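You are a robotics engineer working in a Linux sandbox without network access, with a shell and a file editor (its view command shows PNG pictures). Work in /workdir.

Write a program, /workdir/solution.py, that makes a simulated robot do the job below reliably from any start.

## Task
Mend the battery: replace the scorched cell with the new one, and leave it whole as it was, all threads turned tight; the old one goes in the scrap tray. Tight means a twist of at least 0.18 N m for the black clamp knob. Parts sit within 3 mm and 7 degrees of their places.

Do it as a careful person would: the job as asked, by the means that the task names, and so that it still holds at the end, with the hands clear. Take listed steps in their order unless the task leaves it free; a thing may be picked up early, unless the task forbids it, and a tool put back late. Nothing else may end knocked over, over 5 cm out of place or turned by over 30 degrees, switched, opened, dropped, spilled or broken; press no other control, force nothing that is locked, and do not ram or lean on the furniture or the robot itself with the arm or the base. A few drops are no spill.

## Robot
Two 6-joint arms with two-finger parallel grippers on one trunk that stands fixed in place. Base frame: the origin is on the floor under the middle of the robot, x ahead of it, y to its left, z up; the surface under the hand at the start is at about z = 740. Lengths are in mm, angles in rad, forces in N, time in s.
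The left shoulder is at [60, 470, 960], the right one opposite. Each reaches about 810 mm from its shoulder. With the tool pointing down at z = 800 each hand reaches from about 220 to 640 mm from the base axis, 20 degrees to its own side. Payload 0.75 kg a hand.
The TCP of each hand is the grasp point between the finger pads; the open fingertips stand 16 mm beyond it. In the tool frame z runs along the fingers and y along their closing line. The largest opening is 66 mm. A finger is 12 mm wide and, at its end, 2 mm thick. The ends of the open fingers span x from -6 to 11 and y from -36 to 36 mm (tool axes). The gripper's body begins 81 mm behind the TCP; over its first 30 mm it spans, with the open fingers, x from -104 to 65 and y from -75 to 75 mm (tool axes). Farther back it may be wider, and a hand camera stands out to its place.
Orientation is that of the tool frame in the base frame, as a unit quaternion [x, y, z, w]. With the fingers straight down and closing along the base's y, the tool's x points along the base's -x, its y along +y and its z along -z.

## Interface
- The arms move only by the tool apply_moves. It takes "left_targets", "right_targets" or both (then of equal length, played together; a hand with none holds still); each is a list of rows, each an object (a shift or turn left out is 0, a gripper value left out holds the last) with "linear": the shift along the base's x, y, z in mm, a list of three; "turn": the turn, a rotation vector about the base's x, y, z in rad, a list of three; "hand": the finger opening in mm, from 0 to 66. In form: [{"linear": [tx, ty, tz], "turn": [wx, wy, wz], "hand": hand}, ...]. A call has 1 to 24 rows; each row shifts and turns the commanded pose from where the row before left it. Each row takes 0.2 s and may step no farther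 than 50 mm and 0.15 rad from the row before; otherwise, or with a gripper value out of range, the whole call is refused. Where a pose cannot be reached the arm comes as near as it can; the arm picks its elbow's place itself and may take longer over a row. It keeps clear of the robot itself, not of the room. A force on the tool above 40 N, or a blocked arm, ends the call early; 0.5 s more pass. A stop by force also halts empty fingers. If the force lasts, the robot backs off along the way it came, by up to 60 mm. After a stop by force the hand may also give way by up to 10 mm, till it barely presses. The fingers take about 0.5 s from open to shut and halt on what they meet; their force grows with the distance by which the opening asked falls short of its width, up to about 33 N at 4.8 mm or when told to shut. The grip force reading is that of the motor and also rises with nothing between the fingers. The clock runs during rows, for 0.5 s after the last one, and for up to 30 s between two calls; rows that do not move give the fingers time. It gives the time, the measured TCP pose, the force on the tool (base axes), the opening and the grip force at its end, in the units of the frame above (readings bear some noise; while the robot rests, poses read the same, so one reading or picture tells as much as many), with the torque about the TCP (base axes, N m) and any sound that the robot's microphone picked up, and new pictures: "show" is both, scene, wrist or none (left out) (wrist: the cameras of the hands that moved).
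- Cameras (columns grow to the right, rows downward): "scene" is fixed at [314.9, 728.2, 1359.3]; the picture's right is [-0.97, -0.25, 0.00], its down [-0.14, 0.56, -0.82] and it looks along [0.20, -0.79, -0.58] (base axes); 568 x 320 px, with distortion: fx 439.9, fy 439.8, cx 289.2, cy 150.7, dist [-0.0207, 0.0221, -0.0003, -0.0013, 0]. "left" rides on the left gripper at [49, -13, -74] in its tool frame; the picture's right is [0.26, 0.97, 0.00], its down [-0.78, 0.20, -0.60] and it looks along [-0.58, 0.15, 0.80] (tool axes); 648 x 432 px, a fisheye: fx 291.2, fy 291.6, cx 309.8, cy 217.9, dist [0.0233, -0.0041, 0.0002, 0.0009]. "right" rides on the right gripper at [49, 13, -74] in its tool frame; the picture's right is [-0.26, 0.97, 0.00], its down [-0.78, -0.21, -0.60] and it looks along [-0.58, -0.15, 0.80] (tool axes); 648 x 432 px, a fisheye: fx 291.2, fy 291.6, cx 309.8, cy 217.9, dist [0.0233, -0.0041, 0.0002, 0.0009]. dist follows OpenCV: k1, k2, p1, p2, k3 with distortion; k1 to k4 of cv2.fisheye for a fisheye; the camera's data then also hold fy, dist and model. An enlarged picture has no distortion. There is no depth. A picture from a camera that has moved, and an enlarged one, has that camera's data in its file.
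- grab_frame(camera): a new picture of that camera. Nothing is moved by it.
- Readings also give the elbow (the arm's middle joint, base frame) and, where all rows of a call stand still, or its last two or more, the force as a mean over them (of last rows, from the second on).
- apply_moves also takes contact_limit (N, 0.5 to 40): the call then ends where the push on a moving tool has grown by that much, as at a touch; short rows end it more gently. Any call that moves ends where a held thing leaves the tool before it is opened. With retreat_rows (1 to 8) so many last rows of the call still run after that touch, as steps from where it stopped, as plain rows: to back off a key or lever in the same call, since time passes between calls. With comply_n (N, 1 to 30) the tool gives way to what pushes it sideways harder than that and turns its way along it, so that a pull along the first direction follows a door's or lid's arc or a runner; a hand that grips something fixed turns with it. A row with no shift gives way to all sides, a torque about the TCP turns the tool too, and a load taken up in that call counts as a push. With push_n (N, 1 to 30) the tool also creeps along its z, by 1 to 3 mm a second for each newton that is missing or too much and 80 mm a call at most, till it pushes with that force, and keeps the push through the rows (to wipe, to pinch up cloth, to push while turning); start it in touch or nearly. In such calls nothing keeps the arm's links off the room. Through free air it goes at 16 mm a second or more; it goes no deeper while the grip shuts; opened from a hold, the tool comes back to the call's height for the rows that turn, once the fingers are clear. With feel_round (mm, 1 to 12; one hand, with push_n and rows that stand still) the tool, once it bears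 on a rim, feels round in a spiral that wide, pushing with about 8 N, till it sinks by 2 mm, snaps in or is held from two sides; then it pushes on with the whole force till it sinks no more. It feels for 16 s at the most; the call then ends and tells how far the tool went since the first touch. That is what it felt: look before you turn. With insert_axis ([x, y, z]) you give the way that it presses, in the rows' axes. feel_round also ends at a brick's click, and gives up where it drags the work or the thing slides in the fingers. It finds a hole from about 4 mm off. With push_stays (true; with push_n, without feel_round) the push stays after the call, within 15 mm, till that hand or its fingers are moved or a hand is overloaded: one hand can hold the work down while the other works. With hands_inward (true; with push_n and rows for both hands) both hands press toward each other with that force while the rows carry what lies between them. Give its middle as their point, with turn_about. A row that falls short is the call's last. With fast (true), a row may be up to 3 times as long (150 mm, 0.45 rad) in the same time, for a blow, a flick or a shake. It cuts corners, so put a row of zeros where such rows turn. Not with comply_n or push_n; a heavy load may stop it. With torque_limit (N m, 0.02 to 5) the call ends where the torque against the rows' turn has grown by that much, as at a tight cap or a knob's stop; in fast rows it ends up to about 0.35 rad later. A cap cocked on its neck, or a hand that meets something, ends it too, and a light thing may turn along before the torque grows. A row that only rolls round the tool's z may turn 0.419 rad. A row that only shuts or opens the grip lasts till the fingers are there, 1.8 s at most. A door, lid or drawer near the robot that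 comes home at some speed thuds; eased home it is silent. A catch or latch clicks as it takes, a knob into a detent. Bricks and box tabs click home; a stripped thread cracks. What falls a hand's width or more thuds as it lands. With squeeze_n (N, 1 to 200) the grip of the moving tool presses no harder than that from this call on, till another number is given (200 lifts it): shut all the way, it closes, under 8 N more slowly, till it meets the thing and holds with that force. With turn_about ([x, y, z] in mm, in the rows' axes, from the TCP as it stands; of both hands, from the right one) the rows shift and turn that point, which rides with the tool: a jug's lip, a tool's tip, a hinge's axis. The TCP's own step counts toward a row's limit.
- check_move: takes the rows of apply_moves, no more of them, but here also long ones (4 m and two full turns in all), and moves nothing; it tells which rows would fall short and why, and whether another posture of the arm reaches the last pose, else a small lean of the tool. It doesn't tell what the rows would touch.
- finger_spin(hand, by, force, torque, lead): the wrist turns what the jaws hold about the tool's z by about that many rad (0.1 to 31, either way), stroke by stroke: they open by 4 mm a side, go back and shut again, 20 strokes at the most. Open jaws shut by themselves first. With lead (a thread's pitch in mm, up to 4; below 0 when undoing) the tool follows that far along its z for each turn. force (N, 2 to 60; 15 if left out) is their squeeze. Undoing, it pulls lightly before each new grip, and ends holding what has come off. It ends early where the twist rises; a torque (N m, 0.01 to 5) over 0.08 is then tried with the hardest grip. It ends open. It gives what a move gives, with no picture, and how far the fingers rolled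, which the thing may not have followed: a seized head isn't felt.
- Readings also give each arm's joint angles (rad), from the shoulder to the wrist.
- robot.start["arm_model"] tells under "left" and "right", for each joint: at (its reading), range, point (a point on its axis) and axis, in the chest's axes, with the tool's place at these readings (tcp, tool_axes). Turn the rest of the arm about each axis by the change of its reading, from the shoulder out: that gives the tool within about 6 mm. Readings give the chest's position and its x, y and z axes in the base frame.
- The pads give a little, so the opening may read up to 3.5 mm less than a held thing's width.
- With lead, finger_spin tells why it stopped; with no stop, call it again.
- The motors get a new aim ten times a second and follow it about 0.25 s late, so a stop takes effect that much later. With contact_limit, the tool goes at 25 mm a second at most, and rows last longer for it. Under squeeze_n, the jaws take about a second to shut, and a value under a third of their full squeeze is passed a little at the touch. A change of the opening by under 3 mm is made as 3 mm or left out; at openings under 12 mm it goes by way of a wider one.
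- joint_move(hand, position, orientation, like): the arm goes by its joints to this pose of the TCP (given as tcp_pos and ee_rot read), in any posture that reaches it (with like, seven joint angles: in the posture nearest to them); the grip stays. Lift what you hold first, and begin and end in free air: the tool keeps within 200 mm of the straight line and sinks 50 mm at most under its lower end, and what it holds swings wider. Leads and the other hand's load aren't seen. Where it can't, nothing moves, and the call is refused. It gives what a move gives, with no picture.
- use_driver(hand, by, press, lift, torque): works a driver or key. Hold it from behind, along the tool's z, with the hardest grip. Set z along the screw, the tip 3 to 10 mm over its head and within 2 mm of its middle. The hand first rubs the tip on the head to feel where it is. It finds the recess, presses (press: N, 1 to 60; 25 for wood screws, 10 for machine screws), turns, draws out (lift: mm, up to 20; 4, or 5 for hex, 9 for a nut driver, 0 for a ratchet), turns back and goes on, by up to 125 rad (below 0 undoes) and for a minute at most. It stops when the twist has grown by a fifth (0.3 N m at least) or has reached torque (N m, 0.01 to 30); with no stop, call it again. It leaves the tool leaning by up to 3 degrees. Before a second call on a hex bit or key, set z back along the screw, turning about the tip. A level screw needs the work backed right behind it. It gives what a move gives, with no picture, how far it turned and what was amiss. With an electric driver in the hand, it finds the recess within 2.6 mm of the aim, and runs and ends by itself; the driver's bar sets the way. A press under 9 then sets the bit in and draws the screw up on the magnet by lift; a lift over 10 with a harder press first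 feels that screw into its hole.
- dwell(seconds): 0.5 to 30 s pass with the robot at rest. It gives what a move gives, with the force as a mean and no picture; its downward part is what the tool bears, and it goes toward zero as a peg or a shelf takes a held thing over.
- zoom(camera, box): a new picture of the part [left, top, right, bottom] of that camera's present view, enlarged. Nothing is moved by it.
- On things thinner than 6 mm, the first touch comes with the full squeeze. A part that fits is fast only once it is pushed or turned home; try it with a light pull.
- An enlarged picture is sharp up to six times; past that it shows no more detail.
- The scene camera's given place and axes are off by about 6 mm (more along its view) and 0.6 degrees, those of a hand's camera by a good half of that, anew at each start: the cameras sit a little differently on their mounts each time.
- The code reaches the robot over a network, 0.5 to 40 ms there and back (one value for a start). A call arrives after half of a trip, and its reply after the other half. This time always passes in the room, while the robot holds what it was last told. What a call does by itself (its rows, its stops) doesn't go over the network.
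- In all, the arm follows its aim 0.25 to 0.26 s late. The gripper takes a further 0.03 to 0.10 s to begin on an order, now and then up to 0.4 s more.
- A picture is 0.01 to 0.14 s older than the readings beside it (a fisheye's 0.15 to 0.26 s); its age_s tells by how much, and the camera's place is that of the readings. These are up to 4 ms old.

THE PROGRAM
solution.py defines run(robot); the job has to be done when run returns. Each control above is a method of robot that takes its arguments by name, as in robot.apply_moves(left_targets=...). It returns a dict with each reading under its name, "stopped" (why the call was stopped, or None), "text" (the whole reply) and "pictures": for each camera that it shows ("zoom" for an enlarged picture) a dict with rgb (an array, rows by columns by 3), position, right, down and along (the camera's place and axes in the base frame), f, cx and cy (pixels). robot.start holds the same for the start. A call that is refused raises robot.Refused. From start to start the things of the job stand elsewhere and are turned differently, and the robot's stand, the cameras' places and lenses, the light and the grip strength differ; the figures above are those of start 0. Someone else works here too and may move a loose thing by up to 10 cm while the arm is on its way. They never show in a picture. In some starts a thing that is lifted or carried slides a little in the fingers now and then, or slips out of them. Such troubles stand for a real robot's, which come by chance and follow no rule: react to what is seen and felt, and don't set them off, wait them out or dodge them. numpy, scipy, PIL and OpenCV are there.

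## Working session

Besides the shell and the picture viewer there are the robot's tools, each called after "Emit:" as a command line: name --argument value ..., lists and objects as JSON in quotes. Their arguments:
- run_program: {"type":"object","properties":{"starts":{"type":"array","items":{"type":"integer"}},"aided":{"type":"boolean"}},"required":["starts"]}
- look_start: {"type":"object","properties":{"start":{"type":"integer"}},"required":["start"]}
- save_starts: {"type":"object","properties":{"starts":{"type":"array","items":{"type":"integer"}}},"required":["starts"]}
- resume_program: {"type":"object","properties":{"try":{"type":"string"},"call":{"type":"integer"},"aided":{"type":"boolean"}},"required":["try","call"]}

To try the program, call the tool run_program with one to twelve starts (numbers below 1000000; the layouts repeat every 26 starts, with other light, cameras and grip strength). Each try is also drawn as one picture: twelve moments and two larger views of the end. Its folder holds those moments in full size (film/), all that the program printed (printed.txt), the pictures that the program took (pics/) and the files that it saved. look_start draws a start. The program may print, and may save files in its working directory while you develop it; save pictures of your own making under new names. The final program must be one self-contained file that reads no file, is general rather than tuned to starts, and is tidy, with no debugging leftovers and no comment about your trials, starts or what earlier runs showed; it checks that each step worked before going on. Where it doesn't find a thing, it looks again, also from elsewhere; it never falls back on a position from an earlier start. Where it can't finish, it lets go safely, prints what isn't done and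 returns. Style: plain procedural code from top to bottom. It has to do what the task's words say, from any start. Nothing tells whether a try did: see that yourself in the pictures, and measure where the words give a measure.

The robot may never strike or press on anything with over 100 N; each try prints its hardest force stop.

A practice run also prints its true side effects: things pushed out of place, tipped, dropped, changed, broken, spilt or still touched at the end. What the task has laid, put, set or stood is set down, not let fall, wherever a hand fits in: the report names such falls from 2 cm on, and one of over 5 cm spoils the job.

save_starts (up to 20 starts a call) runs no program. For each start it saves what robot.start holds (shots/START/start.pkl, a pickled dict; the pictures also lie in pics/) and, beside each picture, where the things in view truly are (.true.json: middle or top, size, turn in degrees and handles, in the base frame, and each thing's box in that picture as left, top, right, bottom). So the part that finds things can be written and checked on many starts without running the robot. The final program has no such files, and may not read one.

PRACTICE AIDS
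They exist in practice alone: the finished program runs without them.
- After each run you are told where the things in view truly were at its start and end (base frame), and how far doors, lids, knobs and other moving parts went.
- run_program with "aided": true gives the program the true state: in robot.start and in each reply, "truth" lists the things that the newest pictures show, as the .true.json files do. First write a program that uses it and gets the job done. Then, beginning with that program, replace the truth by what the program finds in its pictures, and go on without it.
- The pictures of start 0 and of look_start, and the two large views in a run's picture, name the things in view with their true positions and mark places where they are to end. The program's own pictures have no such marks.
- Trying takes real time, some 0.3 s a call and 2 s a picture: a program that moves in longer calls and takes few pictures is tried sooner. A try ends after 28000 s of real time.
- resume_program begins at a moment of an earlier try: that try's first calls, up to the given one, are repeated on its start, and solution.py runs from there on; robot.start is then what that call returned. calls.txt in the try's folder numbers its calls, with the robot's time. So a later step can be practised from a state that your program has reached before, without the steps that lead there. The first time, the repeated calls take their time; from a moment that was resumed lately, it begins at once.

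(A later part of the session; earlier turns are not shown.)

Emit:
run_program --starts '[119,120,121,122,123,124,125,138,139,140,141,142]'

```text
start 119: the program ran to its end; ended at 831 s after 542 calls; force stops 0; side effects: none; picture: runs/041_start119/film.png
truly, at the start (base frame, mm): green cell middle [484.0, 41.0, 782.0], turned -90.0 degrees; green cell middle [456.0, 69.0, 782.0], turned -90.0 degrees; new cell middle [361.0, 237.0, 772.0], turned 125.0 degrees; blue contact lid middle [470.0, 55.0, 817.0], turned -90.0 degrees; black clamp knob middle [470.0, 55.0, 832.0], turned -90.0 degrees; scorched cell middle [456.0, 41.0, 782.0], turned -90.0 degrees; scrap top [581.0, -30.0, 744.0], turned -86.0 degrees; cell stand middle [490.0, 195.0, 750.0], turned -90.0 degrees; blue blade fuse middle [468.0, 376.0, 758.0], turned -90.0 degrees; battery case middle [470.0, 55.0, 790.0], turned -90.0 degrees; green terminal plug middle [520.0, 376.0, 757.0], turned -90.0 degrees; red blade fuse middle [468.0, 428.0, 758.0], turned -90.0 degrees; brass contact ring middle [520.0, -270.0, 744.0], turned -90.0 degrees; green terminal plug middle [520.0, 428.0, 757.0], turned 90.0 degrees; scrap tray middle [581.0, -30.0, 754.0], turned -86.0 degrees; orange terminal plug middle [576.0, 376.0, 757.0], turned -90.0 degrees
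truly, at the end (base frame, mm): green cell middle [484.0, 69.0, 782.0], turned -90.0 degrees; green cell middle [484.0, 41.0, 782.0], turned -87.0 degrees; green cell middle [456.0, 69.0, 782.0], turned -93.0 degrees; new cell middle [456.0, 41.0, 782.0], turned -157.0 degrees; blue contact lid middle [469.0, 55.0, 817.0], turned -89.0 degrees; black clamp knob middle [470.0, 55.0, 832.0], turned -145.0 degrees; scorched cell middle [572.0, -63.0, 776.0], turned 122.0 degrees; scrap top [582.0, -30.0, 744.0], turned -86.0 degrees; red blade fuse middle [468.0, 428.0, 758.0], turned -90.0 degrees; ball bearing middle [485.0, -335.0, 745.0], turned -90.0 degrees; ball bearing middle [485.0, -405.0, 745.0], turned -90.0 degrees; yellow blade fuse middle [468.0, 480.0, 758.0], turned -90.0 degrees; green terminal plug middle [520.0, 376.0, 757.0], turned -90.0 degrees; cell stand middle [490.0, 195.0, 750.0], turned -90.0 degrees; brass contact ring middle [520.0, -270.0, 744.0], turned -90.0 degrees; slotted pad middle [520.0, 428.0, 747.0], turned -90.0 degrees
Mishap: the lid has slipped out of the fingers.
Mishap: the lid has slipped out of the fingers.
The battery is mended.

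start 120: the program ran to its end; ended at 575 s after 367 calls; force stops 0; side effects: none; picture: runs/041_start120/film.png
truly, at the start (base frame, mm): green cell middle [484.0, 119.0, 782.0], turned -90.0 degrees; green cell middle [456.0, 119.0, 782.0], turned -90.0 degrees; new cell middle [360.0, 19.0, 772.0], turned -148.0 degrees; blue contact lid middle [470.0, 105.0, 817.0], turned -90.0 degrees; black clamp knob middle [470.0, 105.0, 832.0], turned -90.0 degrees; scorched cell middle [456.0, 91.0, 782.0], turned -90.0 degrees; scrap top [467.0, -46.0, 744.0], turned -94.0 degrees; scrap tray middle [467.0, -46.0, 754.0], turned -94.0 degrees; battery case middle [470.0, 105.0, 790.0], turned -90.0 degrees; cell stand middle [490.0, 245.0, 750.0], turned -90.0 degrees; brass contact ring middle [520.0, -220.0, 744.0], turned -90.0 degrees; ball bearing middle [485.0, -285.0, 745.0], turned -90.0 degrees; blue blade fuse middle [468.0, 426.0, 758.0], turned -90.0 degrees; blue spacer middle [595.0, -220.0, 744.0], turned -90.0 degrees; brass contact ring middle [555.0, -285.0, 744.0], turned -90.0 degrees; green terminal plug middle [520.0, 426.0, 757.0], turned -90.0 degrees
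truly, at the end (base frame, mm): green cell middle [484.0, 119.0, 782.0], turned -90.0 degrees; green cell middle [483.0, 91.0, 782.0], turned -90.0 degrees; green cell middle [456.0, 119.0, 782.0], turned -89.0 degrees; new cell middle [456.0, 91.0, 782.0], turned -52.0 degrees; blue contact lid middle [470.0, 105.0, 817.0], turned -90.0 degrees; black clamp knob middle [470.0, 105.0, 832.0], turned -125.0 degrees; scorched cell middle [456.0, -13.0, 776.0], turned 180.0 degrees; scrap top [467.0, -46.0, 744.0], turned -94.0 degrees; ball bearing middle [485.0, -355.0, 745.0], turned -90.0 degrees; ball bearing middle [485.0, -285.0, 745.0], turned -90.0 degrees; cell stand middle [490.0, 245.0, 750.0], turned -90.0 degrees; red blade fuse middle [468.0, 478.0, 758.0], turned -90.0 degrees; green terminal plug middle [520.0, 426.0, 757.0], turned -90.0 degrees; yellow blade fuse middle [468.0, 530.0, 758.0], turned -90.0 degrees; brass contact ring middle [520.0, -220.0, 744.0], turned -90.0 degrees; brass contact ring middle [555.0, -355.0, 744.0], turned -90.0 degrees
The battery is mended.

start 121: the program ran to its end; ended at 529 s after 344 calls; force stops 0; side effects: none; picture: runs/041_start121/film.png
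truly, at the start (base frame, mm): green cell middle [484.0, 119.0, 782.0], turned -90.0 degrees; green cell middle [456.0, 119.0, 782.0], turned -90.0 degrees; new cell middle [408.0, 189.0, 772.0], turned -63.0 degrees; blue contact lid middle [470.0, 105.0, 817.0], turned -90.0 degrees; black clamp knob middle [470.0, 105.0, 832.0], turned -90.0 degrees; scorched cell middle [456.0, 91.0, 782.0], turned -90.0 degrees; scrap top [455.0, -49.0, 744.0], turned -112.0 degrees; cell stand middle [490.0, 245.0, 750.0], turned -90.0 degrees; battery case middle [470.0, 105.0, 790.0], turned -90.0 degrees; blue blade fuse middle [468.0, 426.0, 758.0], turned -90.0 degrees; green terminal plug middle [520.0, 426.0, 757.0], turned -90.0 degrees; leaflet middle [686.0, 123.0, 873.0], turned -79.0 degrees; red blade fuse middle [468.0, 478.0, 758.0], turned -90.0 degrees; orange terminal plug middle [576.0, 426.0, 757.0], turned -90.0 degrees; green terminal plug middle [520.0, 478.0, 757.0], turned 90.0 degrees; slotted pad middle [520.0, 478.0, 747.0], turned -90.0 degrees
truly, at the end (base frame, mm): green cell middle [484.0, 119.0, 782.0], turned -95.0 degrees; green cell middle [483.0, 91.0, 782.0], turned -90.0 degrees; green cell middle [456.0, 119.0, 782.0], turned -92.0 degrees; new cell middle [456.0, 91.0, 782.0], turned 22.0 degrees; blue contact lid middle [469.0, 105.0, 817.0], turned -90.0 degrees; black clamp knob middle [470.0, 105.0, 832.0], turned -123.0 degrees; scorched cell middle [455.0, -15.0, 776.0], turned -180.0 degrees; scrap top [455.0, -50.0, 744.0], turned -112.0 degrees; blue blade fuse middle [468.0, 426.0, 758.0], turned -90.0 degrees; ball bearing middle [485.0, -355.0, 745.0], turned -90.0 degrees; ball bearing middle [485.0, -285.0,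 745.0], turned -90.0 degrees; cell stand middle [490.0, 245.0, 750.0], turned -90.0 degrees; red blade fuse middle [468.0, 478.0, 758.0], turned -90.0 degrees; green terminal plug middle [520.0, 426.0, 757.0], turned -90.0 degrees; brass contact ring middle [520.0, -220.0, 744.0], turned -90.0 degrees; yellow blade fuse middle [468.0, 530.0, 758.0], turned -90.0 degrees
The battery is mended.

start 122: the program ran to its end; ended at 536 s after 355 calls; force stops 0; side effects: none; picture: runs/041_start122/film.png
truly, at the start (base frame, mm): green cell middle [484.0, 119.0, 782.0], turned -90.0 degrees; green cell middle [456.0, 119.0, 782.0], turned -90.0 degrees; new cell middle [366.0, 118.0, 772.0], turned -159.0 degrees; blue contact lid middle [470.0, 105.0, 817.0], turned -90.0 degrees; black clamp knob middle [470.0, 105.0, 832.0], turned -90.0 degrees; scorched cell middle [456.0, 91.0, 782.0], turned -90.0 degrees; scrap top [446.0, -55.0, 744.0], turned -151.0 degrees; cell stand middle [490.0, 245.0, 750.0], turned -90.0 degrees; battery case middle [470.0, 105.0, 790.0], turned -90.0 degrees; blue blade fuse middle [468.0, 426.0, 758.0], turned -90.0 degrees; scrap tray middle [446.0, -55.0, 754.0], turned -151.0 degrees; green terminal plug middle [520.0, 426.0, 757.0], turned -90.0 degrees; red blade fuse middle [468.0, 478.0, 758.0], turned -90.0 degrees; orange terminal plug middle [576.0, 426.0, 757.0], turned -90.0 degrees; green terminal plug middle [520.0, 478.0, 757.0], turned 90.0 degrees; slotted pad middle [520.0, 478.0, 747.0], turned -90.0 degrees
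truly, at the end (base frame, mm): green cell middle [484.0, 119.0, 782.0], turned -90.0 degrees; green cell middle [484.0, 91.0, 782.0], turned -88.0 degrees; green cell middle [456.0, 119.0, 782.0], turned -90.0 degrees; new cell middle [456.0, 91.0, 782.0], turned -70.0 degrees; blue contact lid middle [470.0, 105.0, 817.0], turned -89.0 degrees; black clamp knob middle [470.0, 105.0, 832.0], turned -119.0 degrees; scorched cell middle [413.0, -61.0, 776.0], turned 174.0 degrees; scrap top [446.0, -55.0, 744.0], turned -151.0 degrees; blue blade fuse middle [468.0, 426.0, 758.0], turned -90.0 degrees; ball bearing middle [485.0, -355.0, 745.0], turned -90.0 degrees; ball bearing middle [485.0, -285.0, 745.0], turned -90.0 degrees; cell stand middle [490.0, 245.0, 750.0], turned -90.0 degrees; red blade fuse middle [468.0, 478.0, 758.0], turned -90.0 degrees; green terminal plug middle [520.0, 426.0, 757.0], turned -90.0 degrees; yellow blade fuse middle [468.0, 530.0, 758.0], turned -90.0 degrees; brass contact ring middle [520.0, -220.0, 744.0], turned -90.0 degrees
The battery is mended.

start 123: the program ran to its end; ended at 573 s after 374 calls; force stops 0; side effects: none; picture: runs/041_start123/film.png
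truly, at the start (base frame, mm): green cell middle [484.0, 119.0, 782.0], turned -90.0 degrees; green cell middle [456.0, 119.0, 782.0], turned -90.0 degrees; new cell middle [556.0, 172.0, 772.0], turned 143.0 degrees; blue contact lid middle [470.0, 105.0, 817.0], turned -90.0 degrees; black clamp knob middle [470.0, 105.0, 832.0], turned -90.0 degrees; scorched cell middle [456.0, 91.0, 782.0], turned -90.0 degrees; scrap top [407.0, -62.0, 744.0], turned -84.0 degrees; scrap tray middle [407.0, -62.0, 754.0], turned -84.0 degrees; cell stand middle [490.0, 245.0, 750.0], turned -90.0 degrees; battery case middle [470.0, 105.0, 790.0], turned -90.0 degrees; blue blade fuse middle [468.0, 426.0, 758.0], turned -90.0 degrees; green terminal plug middle [520.0, 426.0, 757.0], turned -90.0 degrees; brass contact ring middle [520.0, -220.0, 744.0], turned -90.0 degrees; red blade fuse middle [468.0, 478.0, 758.0], turned -90.0 degrees; orange terminal plug middle [576.0, 426.0, 757.0], turned -90.0 degrees; green terminal plug middle [520.0, 478.0, 757.0], turned 90.0 degrees
truly, at the end (base frame, mm): green cell middle [484.0, 119.0, 782.0], turned -91.0 degrees; green cell middle [483.0, 91.0, 782.0], turned -85.0 degrees; green cell middle [456.0, 119.0, 782.0], turned -91.0 degrees; new cell middle [456.0, 91.0, 782.0], turned -93.0 degrees; blue contact lid middle [470.0, 105.0, 817.0], turned -90.0 degrees; black clamp knob middle [470.0, 105.0, 832.0], turned -135.0 degrees; scorched cell middle [386.0, -33.0, 776.0], turned 160.0 degrees; scrap top [407.0, -61.0, 744.0], turned -84.0 degrees; blue blade fuse middle [468.0, 426.0, 758.0], turned -90.0 degrees; ball bearing middle [485.0, -355.0, 745.0], turned -90.0 degrees; cell stand middle [490.0, 245.0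, 750.0], turned -90.0 degrees; ball bearing middle [485.0, -285.0, 745.0], turned -90.0 degrees; red blade fuse middle [468.0, 478.0, 758.0], turned -90.0 degrees; green terminal plug middle [520.0, 426.0, 757.0], turned -90.0 degrees; brass contact ring middle [520.0, -220.0, 744.0], turned -90.0 degrees; yellow blade fuse middle [468.0, 530.0, 758.0], turned -90.0 degrees
The battery is mended.

start 124: the program ran to its end; ended at 573 s after 380 calls; force stops 0; side effects: none; picture: runs/041_start124/film.png
truly, at the start (base frame, mm): green cell middle [484.0, 119.0, 782.0], turned -90.0 degrees; green cell middle [456.0, 119.0, 782.0], turned -90.0 degrees; new cell middle [414.0, 4.0, 772.0], turned -174.0 degrees; blue contact lid middle [470.0, 105.0, 817.0], turned -90.0 degrees; black clamp knob middle [470.0, 105.0, 832.0], turned -90.0 degrees; scorched cell middle [456.0, 91.0, 782.0], turned -90.0 degrees; scrap top [347.0, 117.0, 744.0], turned 69.0 degrees; scrap tray middle [347.0, 117.0, 754.0], turned 69.0 degrees; blue blade fuse middle [468.0, 426.0, 758.0], turned -90.0 degrees; cell stand middle [490.0, 245.0, 750.0], turned -90.0 degrees; green terminal plug middle [520.0, 426.0, 757.0], turned -90.0 degrees; red blade fuse middle [468.0, 478.0, 758.0], turned -90.0 degrees; battery case middle [470.0, 105.0, 790.0], turned -90.0 degrees; green terminal plug middle [520.0, 478.0, 757.0], turned 90.0 degrees; orange terminal plug middle [576.0, 426.0, 757.0], turned -90.0 degrees; slotted pad middle [520.0, 478.0, 747.0], turned -90.0 degrees
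truly, at the end (base frame, mm): green cell middle [484.0, 119.0, 782.0], turned -90.0 degrees; green cell middle [484.0, 91.0, 782.0], turned -90.0 degrees; green cell middle [456.0, 119.0, 782.0], turned -90.0 degrees; new cell middle [456.0, 91.0, 782.0], turned -71.0 degrees; blue contact lid middle [470.0, 105.0, 817.0], turned -89.0 degrees; black clamp knob middle [470.0, 105.0, 832.0], turned -116.0 degrees; scorched cell middle [346.0, 151.0, 776.0], turned -180.0 degrees; scrap top [347.0, 117.0, 744.0], turned 69.0 degrees; blue blade fuse middle [468.0, 426.0, 758.0], turned -90.0 degrees; ball bearing middle [485.0, -355.0, 745.0], turned -90.0 degrees; ball bearing middle [485.0, -285.0, 745.0], turned -90.0 degrees; cell stand middle [490.0, 245.0, 750.0], turned -90.0 degrees; red blade fuse middle [468.0, 478.0, 758.0], turned -90.0 degrees; scrap tray middle [347.0, 117.0, 754.0], turned 69.0 degrees; green terminal plug middle [520.0, 426.0, 757.0], turned -90.0 degrees; yellow blade fuse middle [468.0, 530.0, 758.0], turned -90.0 degrees
The battery is mended.

start 125: the program ran to its end; ended at 897 s after 574 calls; force stops 0; side effects: none; picture: runs/041_start125/film.png
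truly, at the start (base frame, mm): green cell middle [534.0, 141.0, 782.0], turned -90.0 degrees; green cell middle [506.0, 169.0, 782.0], turned -90.0 degrees; new cell middle [606.0, 150.0, 772.0], turned 74.0 degrees; blue contact lid middle [520.0, 155.0, 817.0], turned -90.0 degrees; black clamp knob middle [520.0, 155.0, 832.0], turned -90.0 degrees; scorched cell middle [506.0, 141.0, 782.0], turned -90.0 degrees; scrap top [474.0, -7.0, 744.0], turned -94.0 degrees; scrap tray middle [474.0, -7.0, 754.0], turned -94.0 degrees; battery case middle [520.0, 155.0, 790.0], turned -90.0 degrees; brass contact ring middle [570.0, -170.0, 744.0], turned -90.0 degrees; ball bearing middle [535.0, -235.0, 745.0], turned -90.0 degrees; cell stand middle [540.0, 295.0, 750.0], turned -90.0 degrees; blue spacer middle [645.0, -170.0, 744.0], turned -90.0 degrees; brass contact ring middle [605.0, -235.0, 744.0], turned -90.0 degrees; ball bearing middle [535.0, -305.0, 745.0], turned -90.0 degrees; blue blade fuse middle [518.0, 476.0, 758.0], turned -90.0 degrees
truly, at the end (base frame, mm): green cell middle [534.0, 169.0, 782.0], turned -91.0 degrees; green cell middle [534.0, 141.0, 782.0], turned -91.0 degrees; green cell middle [506.0, 169.0, 782.0], turned -91.0 degrees; new cell middle [506.0, 141.0, 782.0], turned 147.0 degrees; blue contact lid middle [520.0, 155.0, 817.0], turned 180.0 degrees; black clamp knob middle [520.0, 155.0, 832.0], turned -102.0 degrees; scorched cell middle [461.0, 25.0, 776.0], turned 179.0 degrees; scrap top [474.0, -8.0, 744.0], turned -94.0 degrees; ball bearing middle [535.0, -305.0, 745.0], turned -90.0 degrees; cell stand middle [540.0, 295.0, 750.0], turned -90.0 degrees; blue blade fuse middle [518.0, 476.0, 758.0], turned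 -90.0 degrees; ball bearing middle [535.0, -235.0, 745.0], turned -90.0 degrees; battery case middle [520.0, 155.0, 790.0], turned -91.0 degrees; red blade fuse middle [518.0, 528.0, 758.0], turned -90.0 degrees; green terminal plug middle [570.0, 476.0, 757.0], turned -90.0 degrees; slip ring rotor middle [615.0, -420.0, 804.0], turned -90.0 degrees
Mishap: the lid has slipped out of the fingers.
The battery is mended.

start 138: the program ran to its end; ended at 596 s after 398 calls; force stops 0; side effects: none; picture: runs/041_start138/film.png
truly, at the start (base frame, mm): green cell middle [534.0, 91.0, 782.0], turned -90.0 degrees; green cell middle [506.0, 119.0, 782.0], turned -90.0 degrees; new cell middle [445.0, 203.0, 772.0], turned 36.0 degrees; blue contact lid middle [520.0, 105.0, 817.0], turned -90.0 degrees; black clamp knob middle [520.0, 105.0, 832.0], turned -90.0 degrees; scorched cell middle [506.0, 91.0, 782.0], turned -90.0 degrees; scrap top [635.0, 90.0, 744.0], turned -78.0 degrees; cell stand middle [540.0, 245.0, 750.0], turned -90.0 degrees; blue blade fuse middle [518.0, 426.0, 758.0], turned -90.0 degrees; battery case middle [520.0, 105.0, 790.0], turned -90.0 degrees; green terminal plug middle [570.0, 426.0, 757.0], turned -90.0 degrees; green terminal plug middle [570.0, 478.0, 757.0], turned 90.0 degrees; slotted pad middle [570.0, 478.0, 747.0], turned -90.0 degrees; orange terminal plug middle [626.0, 426.0, 757.0], turned -90.0 degrees; black relay middle [626.0, 478.0, 762.0], turned 90.0 degrees; green terminal plug middle [570.0, 530.0, 757.0], turned -90.0 degrees
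truly, at the end (base frame, mm): green cell middle [534.0, 119.0, 782.0], turned -91.0 degrees; green cell middle [533.0, 91.0, 782.0], turned -90.0 degrees; green cell middle [506.0, 119.0, 782.0], turned -90.0 degrees; new cell middle [506.0, 91.0, 782.0], turned 122.0 degrees; blue contact lid middle [519.0, 105.0, 817.0], turned -90.0 degrees; black clamp knob middle [520.0, 105.0, 832.0], turned -132.0 degrees; scorched cell middle [614.0, 116.0, 776.0], turned 165.0 degrees; scrap top [635.0, 90.0, 744.0], turned -78.0 degrees; blue blade fuse middle [518.0, 426.0, 758.0], turned -90.0 degrees; ball bearing middle [535.0, -355.0, 745.0], turned -90.0 degrees; ball bearing middle [535.0, -285.0, 745.0], turned -90.0 degrees; cell stand middle [540.0, 245.0, 750.0], turned -90.0 degrees; green terminal plug middle [570.0, 426.0, 757.0], turned -90.0 degrees; green terminal plug middle [570.0, 478.0, 757.0], turned 90.0 degrees; brass contact ring middle [570.0, -220.0, 744.0], turned -90.0 degrees; battery case middle [520.0, 105.0, 790.0], turned -91.0 degrees
The battery is mended.

start 139: the program ran to its end; ended at 818 s after 553 calls; force stops 0; side effects: none; picture: runs/041_start139/film.png
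truly, at the start (base frame, mm): green cell middle [534.0, 119.0, 782.0], turned -90.0 degrees; green cell middle [506.0, 119.0, 782.0], turned -90.0 degrees; new cell middle [629.0, 153.0, 772.0], turned 155.0 degrees; blue contact lid middle [520.0, 105.0, 817.0], turned -90.0 degrees; black clamp knob middle [520.0, 105.0, 832.0], turned -90.0 degrees; scorched cell middle [506.0, 91.0, 782.0], turned -90.0 degrees; scrap top [590.0, -62.0, 744.0], turned -70.0 degrees; scrap tray middle [590.0, -62.0, 754.0], turned -70.0 degrees; battery case middle [520.0, 105.0, 790.0], turned -90.0 degrees; brass contact ring middle [570.0, -220.0, 744.0], turned -90.0 degrees; cell stand middle [540.0, 245.0, 750.0], turned -90.0 degrees; ball bearing middle [535.0, -285.0, 745.0], turned -90.0 degrees; blue blade fuse middle [518.0, 426.0, 758.0], turned -90.0 degrees; red blade fuse middle [518.0, 478.0, 758.0], turned -90.0 degrees; green terminal plug middle [570.0, 426.0, 757.0], turned -90.0 degrees; ball bearing middle [535.0, -355.0, 745.0], turned -90.0 degrees
truly, at the end (base frame, mm): green cell middle [534.0, 119.0, 782.0], turned -92.0 degrees; green cell middle [533.0, 91.0, 782.0], turned -90.0 degrees; green cell middle [506.0, 119.0, 782.0], turned -87.0 degrees; new cell middle [506.0, 91.0, 782.0], turned -57.0 degrees; blue contact lid middle [520.0, 105.0, 817.0], turned -89.0 degrees; black clamp knob middle [520.0, 105.0, 832.0], turned -119.0 degrees; scorched cell middle [592.0, -97.0, 776.0], turned 125.0 degrees; scrap top [590.0, -62.0, 744.0], turned -70.0 degrees; blue blade fuse middle [518.0, 426.0, 758.0], turned -90.0 degrees; ball bearing middle [535.0, -355.0, 745.0], turned -90.0 degrees; cell stand middle [540.0, 245.0, 750.0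], turned -90.0 degrees; ball bearing middle [535.0, -285.0, 745.0], turned -90.0 degrees; red blade fuse middle [518.0, 478.0, 758.0], turned -90.0 degrees; green terminal plug middle [570.0, 426.0, 757.0], turned -90.0 degrees; yellow blade fuse middle [518.0, 530.0, 758.0], turned -90.0 degrees; battery case middle [520.0, 105.0, 790.0], turned -91.0 degrees
The battery is mended.

start 140: the program ran to its end; ended at 568 s after 368 calls; force stops 0; side effects: none; picture: runs/041_start140/film.png
truly, at the start (base frame, mm): green cell middle [534.0, 169.0, 782.0], turned -90.0 degrees; green cell middle [534.0, 141.0, 782.0], turned -90.0 degrees; green cell middle [506.0, 169.0, 782.0], turned -90.0 degrees; new cell middle [476.0, 319.0, 772.0], turned -42.0 degrees; blue contact lid middle [520.0, 155.0, 817.0], turned -90.0 degrees; black clamp knob middle [520.0, 155.0, 832.0], turned -90.0 degrees; scorched cell middle [506.0, 141.0, 782.0], turned -90.0 degrees; scrap top [479.0, 17.0, 744.0], turned -116.0 degrees; scrap tray middle [479.0, 17.0, 754.0], turned -116.0 degrees; blue blade fuse middle [518.0, 476.0, 758.0], turned -90.0 degrees; cell stand middle [540.0, 295.0, 750.0], turned -90.0 degrees; red blade fuse middle [518.0, 528.0, 758.0], turned -90.0 degrees; green terminal plug middle [570.0, 476.0, 757.0], turned -90.0 degrees; brass contact ring middle [570.0, -170.0, 744.0], turned -90.0 degrees; ball bearing middle [535.0, -235.0, 745.0], turned -90.0 degrees; battery case middle [520.0, 155.0, 790.0], turned -90.0 degrees
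truly, at the end (base frame, mm): green cell middle [534.0, 169.0, 782.0], turned -91.0 degrees; green cell middle [534.0, 141.0, 782.0], turned -89.0 degrees; green cell middle [506.0, 169.0, 782.0], turned -93.0 degrees; new cell middle [506.0, 141.0, 782.0], turned 19.0 degrees; blue contact lid middle [519.0, 155.0, 817.0], turned -89.0 degrees; black clamp knob middle [520.0, 155.0, 832.0], turned -125.0 degrees; scorched cell middle [482.0, 51.0, 776.0], turned 180.0 degrees; scrap top [479.0, 17.0, 744.0], turned -116.0 degrees; cell stand middle [540.0, 295.0, 750.0], turned -90.0 degrees; ball bearing middle [535.0, -305.0, 745.0], turned -90.0 degrees; blue blade fuse middle [518.0, 476.0, 758.0], turned -90.0 degrees; ball bearing middle [535.0, -235.0, 745.0], turned -90.0 degrees; battery case middle [520.0, 155.0, 790.0], turned -91.0 degrees; red blade fuse middle [518.0, 528.0, 758.0], turned -90.0 degrees; green terminal plug middle [570.0, 476.0, 757.0], turned -90.0 degrees; slip ring rotor middle [615.0, -420.0, 804.0], turned -90.0 degrees
The battery is mended.

start 141: the program ran to its end; ended at 627 s after 414 calls; force stops 0; side effects: none; picture: runs/041_start141/film.png
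truly, at the start (base frame, mm): green cell middle [484.0, 91.0, 782.0], turned -90.0 degrees; green cell middle [456.0, 119.0, 782.0], turned -90.0 degrees; new cell middle [409.0, 226.0, 772.0], turned -126.0 degrees; blue contact lid middle [470.0, 105.0, 817.0], turned -90.0 degrees; black clamp knob middle [470.0, 105.0, 832.0], turned -90.0 degrees; scorched cell middle [456.0, 91.0, 782.0], turned -90.0 degrees; scrap top [550.0, -40.0, 744.0], turned -81.0 degrees; cell stand middle [490.0, 245.0, 750.0], turned -90.0 degrees; battery case middle [470.0, 105.0, 790.0], turned -90.0 degrees; blue blade fuse middle [468.0, 426.0, 758.0], turned -90.0 degrees; scrap tray middle [550.0, -40.0, 754.0], turned -81.0 degrees; green terminal plug middle [520.0, 426.0, 757.0], turned -90.0 degrees; red blade fuse middle [468.0, 478.0, 758.0], turned -90.0 degrees; brass contact ring middle [520.0, -220.0, 744.0], turned -90.0 degrees; green terminal plug middle [520.0, 478.0, 757.0], turned 90.0 degrees; ball bearing middle [485.0, -285.0, 745.0], turned -90.0 degrees
truly, at the end (base frame, mm): green cell middle [484.0, 119.0, 782.0], turned -91.0 degrees; green cell middle [483.0, 91.0, 782.0], turned -91.0 degrees; green cell middle [456.0, 119.0, 782.0], turned -90.0 degrees; new cell middle [455.0, 91.0, 782.0], turned -34.0 degrees; blue contact lid middle [469.0, 105.0, 817.0], turned -90.0 degrees; black clamp knob middle [470.0, 105.0, 832.0], turned -123.0 degrees; scorched cell middle [531.0, -16.0, 776.0], turned 166.0 degrees; scrap top [551.0, -41.0, 744.0], turned -81.0 degrees; blue blade fuse middle [468.0, 426.0, 758.0], turned -90.0 degrees; ball bearing middle [485.0, -355.0, 745.0], turned -90.0 degrees; ball bearing middle [485.0, -285.0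, 745.0], turned -90.0 degrees; cell stand middle [490.0, 245.0, 750.0], turned -90.0 degrees; red blade fuse middle [468.0, 478.0, 758.0], turned -90.0 degrees; green terminal plug middle [520.0, 426.0, 757.0], turned -90.0 degrees; brass contact ring middle [520.0, -220.0, 744.0], turned -90.0 degrees; yellow blade fuse middle [468.0, 530.0, 758.0], turned -90.0 degrees
The battery is mended.

start 142: the program ran to its end; ended at 616 s after 405 calls; force stops 0; side effects: none; picture: runs/041_start142/film.png
truly, at the start (base frame, mm): green cell middle [534.0, 119.0, 782.0], turned -90.0 degrees; green cell middle [506.0, 119.0, 782.0], turned -90.0 degrees; new cell middle [373.0, 207.0, 772.0], turned 96.0 degrees; blue contact lid middle [520.0, 105.0, 817.0], turned -90.0 degrees; black clamp knob middle [520.0, 105.0, 832.0], turned -90.0 degrees; scorched cell middle [506.0, 91.0, 782.0], turned -90.0 degrees; scrap top [458.0, -40.0, 744.0], turned -94.0 degrees; scrap tray middle [458.0, -40.0, 754.0], turned -94.0 degrees; battery case middle [520.0, 105.0, 790.0], turned -90.0 degrees; brass contact ring middle [570.0, -220.0, 744.0], turned -90.0 degrees; cell stand middle [540.0, 245.0, 750.0], turned -90.0 degrees; ball bearing middle [535.0, -285.0, 745.0], turned -90.0 degrees; blue blade fuse middle [518.0, 426.0, 758.0], turned -90.0 degrees; ball bearing middle [535.0, -355.0, 745.0], turned -90.0 degrees; brass contact ring middle [605.0, -285.0, 744.0], turned -90.0 degrees; blue spacer middle [645.0, -220.0, 744.0], turned -90.0 degrees
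truly, at the end (base frame, mm): green cell middle [534.0, 119.0, 782.0], turned -92.0 degrees; green cell middle [533.0, 91.0, 782.0], turned -88.0 degrees; green cell middle [506.0, 119.0, 782.0], turned -95.0 degrees; new cell middle [506.0, 91.0, 782.0], turned -174.0 degrees; blue contact lid middle [519.0, 105.0, 817.0], turned -91.0 degrees; black clamp knob middle [520.0, 105.0, 832.0], turned -119.0 degrees; scorched cell middle [448.0, -9.0, 776.0], turned -180.0 degrees; scrap top [458.0, -40.0, 744.0], turned -94.0 degrees; blue blade fuse middle [518.0, 426.0, 758.0], turned -90.0 degrees; ball bearing middle [535.0, -355.0, 745.0], turned -90.0 degrees; ball bearing middle [535.0, -285.0, 745.0], turned -90.0 degrees; cell stand middle [540.0, 245.0, 750.0], turned -90.0 degrees; green terminal plug middle [570.0, 426.0, 757.0], turned -90.0 degrees; brass contact ring middle [570.0, -220.0, 744.0], turned -90.0 degrees; battery case middle [520.0, 105.0, 790.0], turned -91.0 degrees; slotted pad middle [570.0, 478.0, 747.0], turned -90.0 degrees
The battery is mended.
```

```bash
cd /workdir && wc -l solution.py && python3 -c "import ast;ast.parse(open('solution.py').read());print('parses')" && ls -l --time-style=full-iso solution.py && ls -d runs/041* && ls runs/041_start119 && for d in runs/041_start*; do echo "== $d"; [ -f $d/solution.py ] && cmp $d/solution.py solution.py; tail -n 8 $d/printed.txt; done; grep -nE "open\(|truth|pickle|imread|imwrite|\.save\(" solution.py
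```

```text
1843 solution.py
parses
-rw-r--r-- 1 agent agent 81713 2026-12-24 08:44:16.258615925 +0000 solution.py
runs/041_start119
runs/041_start120
runs/041_start121
runs/041_start122
runs/041_start123
runs/041_start124
runs/041_start125
runs/041_start138
runs/041_start139
runs/041_start140
runs/041_start141
runs/041_start142
calls.txt
film
film.png
pics
printed.txt
solution.py
== runs/041_start119
Mishap: the lid has slipped out of the fingers.
Mishap: the lid has slipped out of the fingers.
The battery is mended.
== runs/041_start120
The battery is mended.
== runs/041_start121
The battery is mended.
== runs/041_start122
The battery is mended.
== runs/041_start123
The battery is mended.
== runs/041_start124
The battery is mended.
== runs/041_start125
Mishap: the lid has slipped out of the fingers.
The battery is mended.
== runs/041_start138
The battery is mended.
== runs/041_start139
The battery is mended.
== runs/041_start140
The battery is mended.
== runs/041_start141
The battery is mended.
== runs/041_start142
The battery is mended.
```

View /workdir/runs/041_start125/film.png

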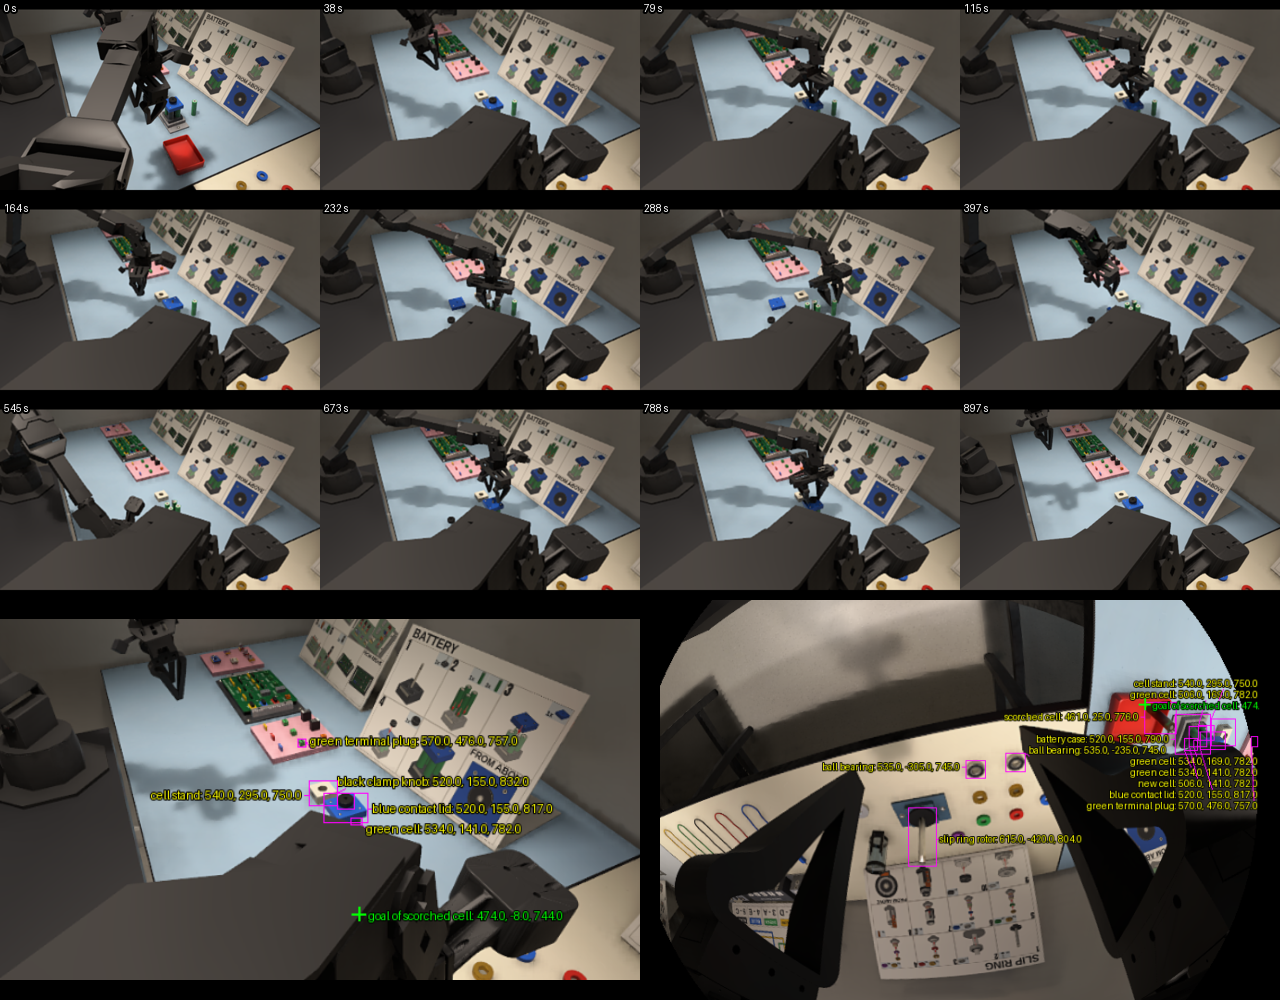

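View /workdir/runs/041_start119/film.png

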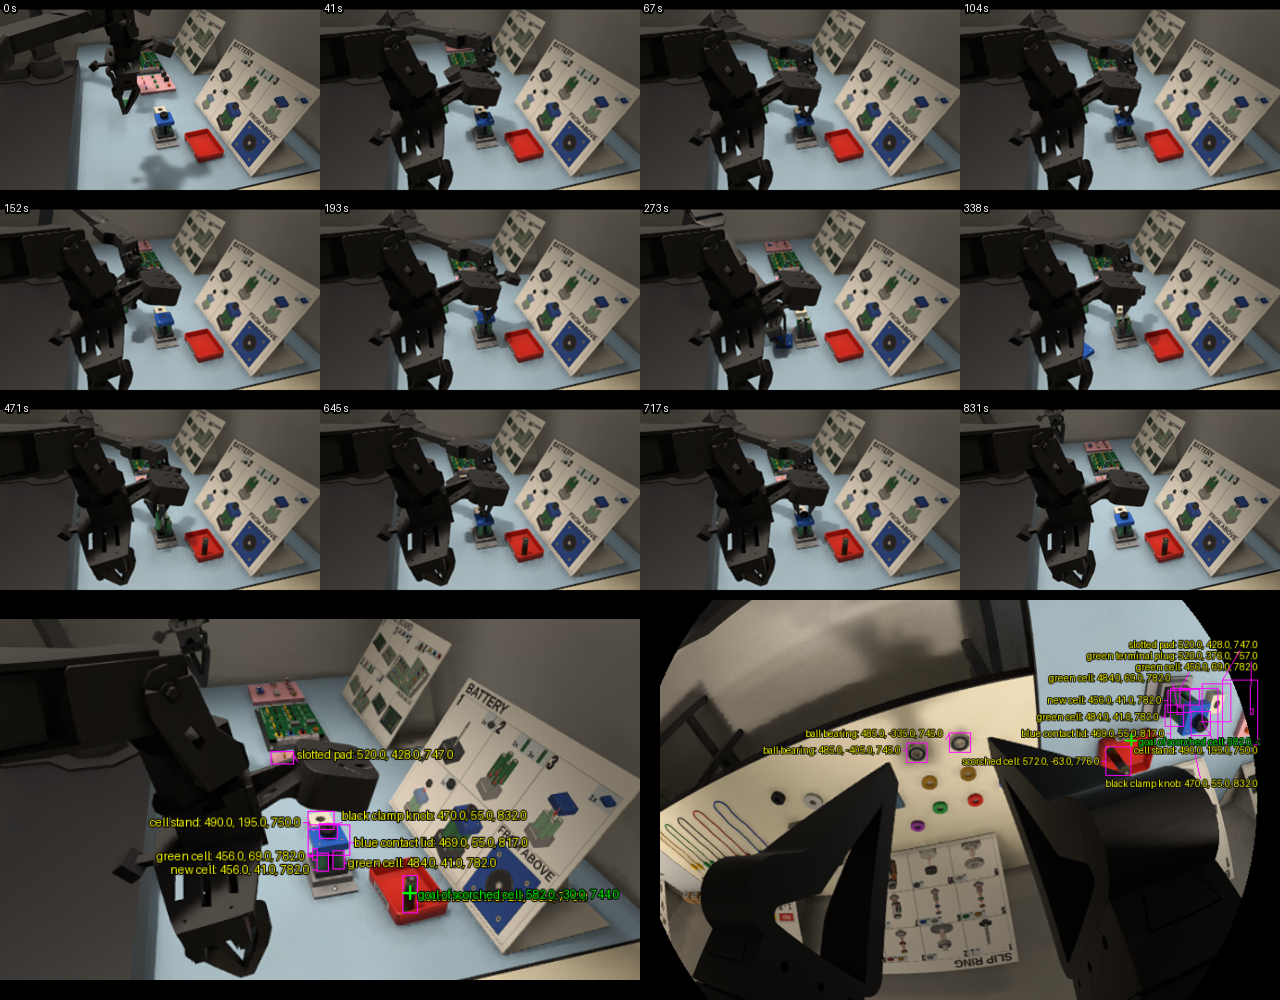

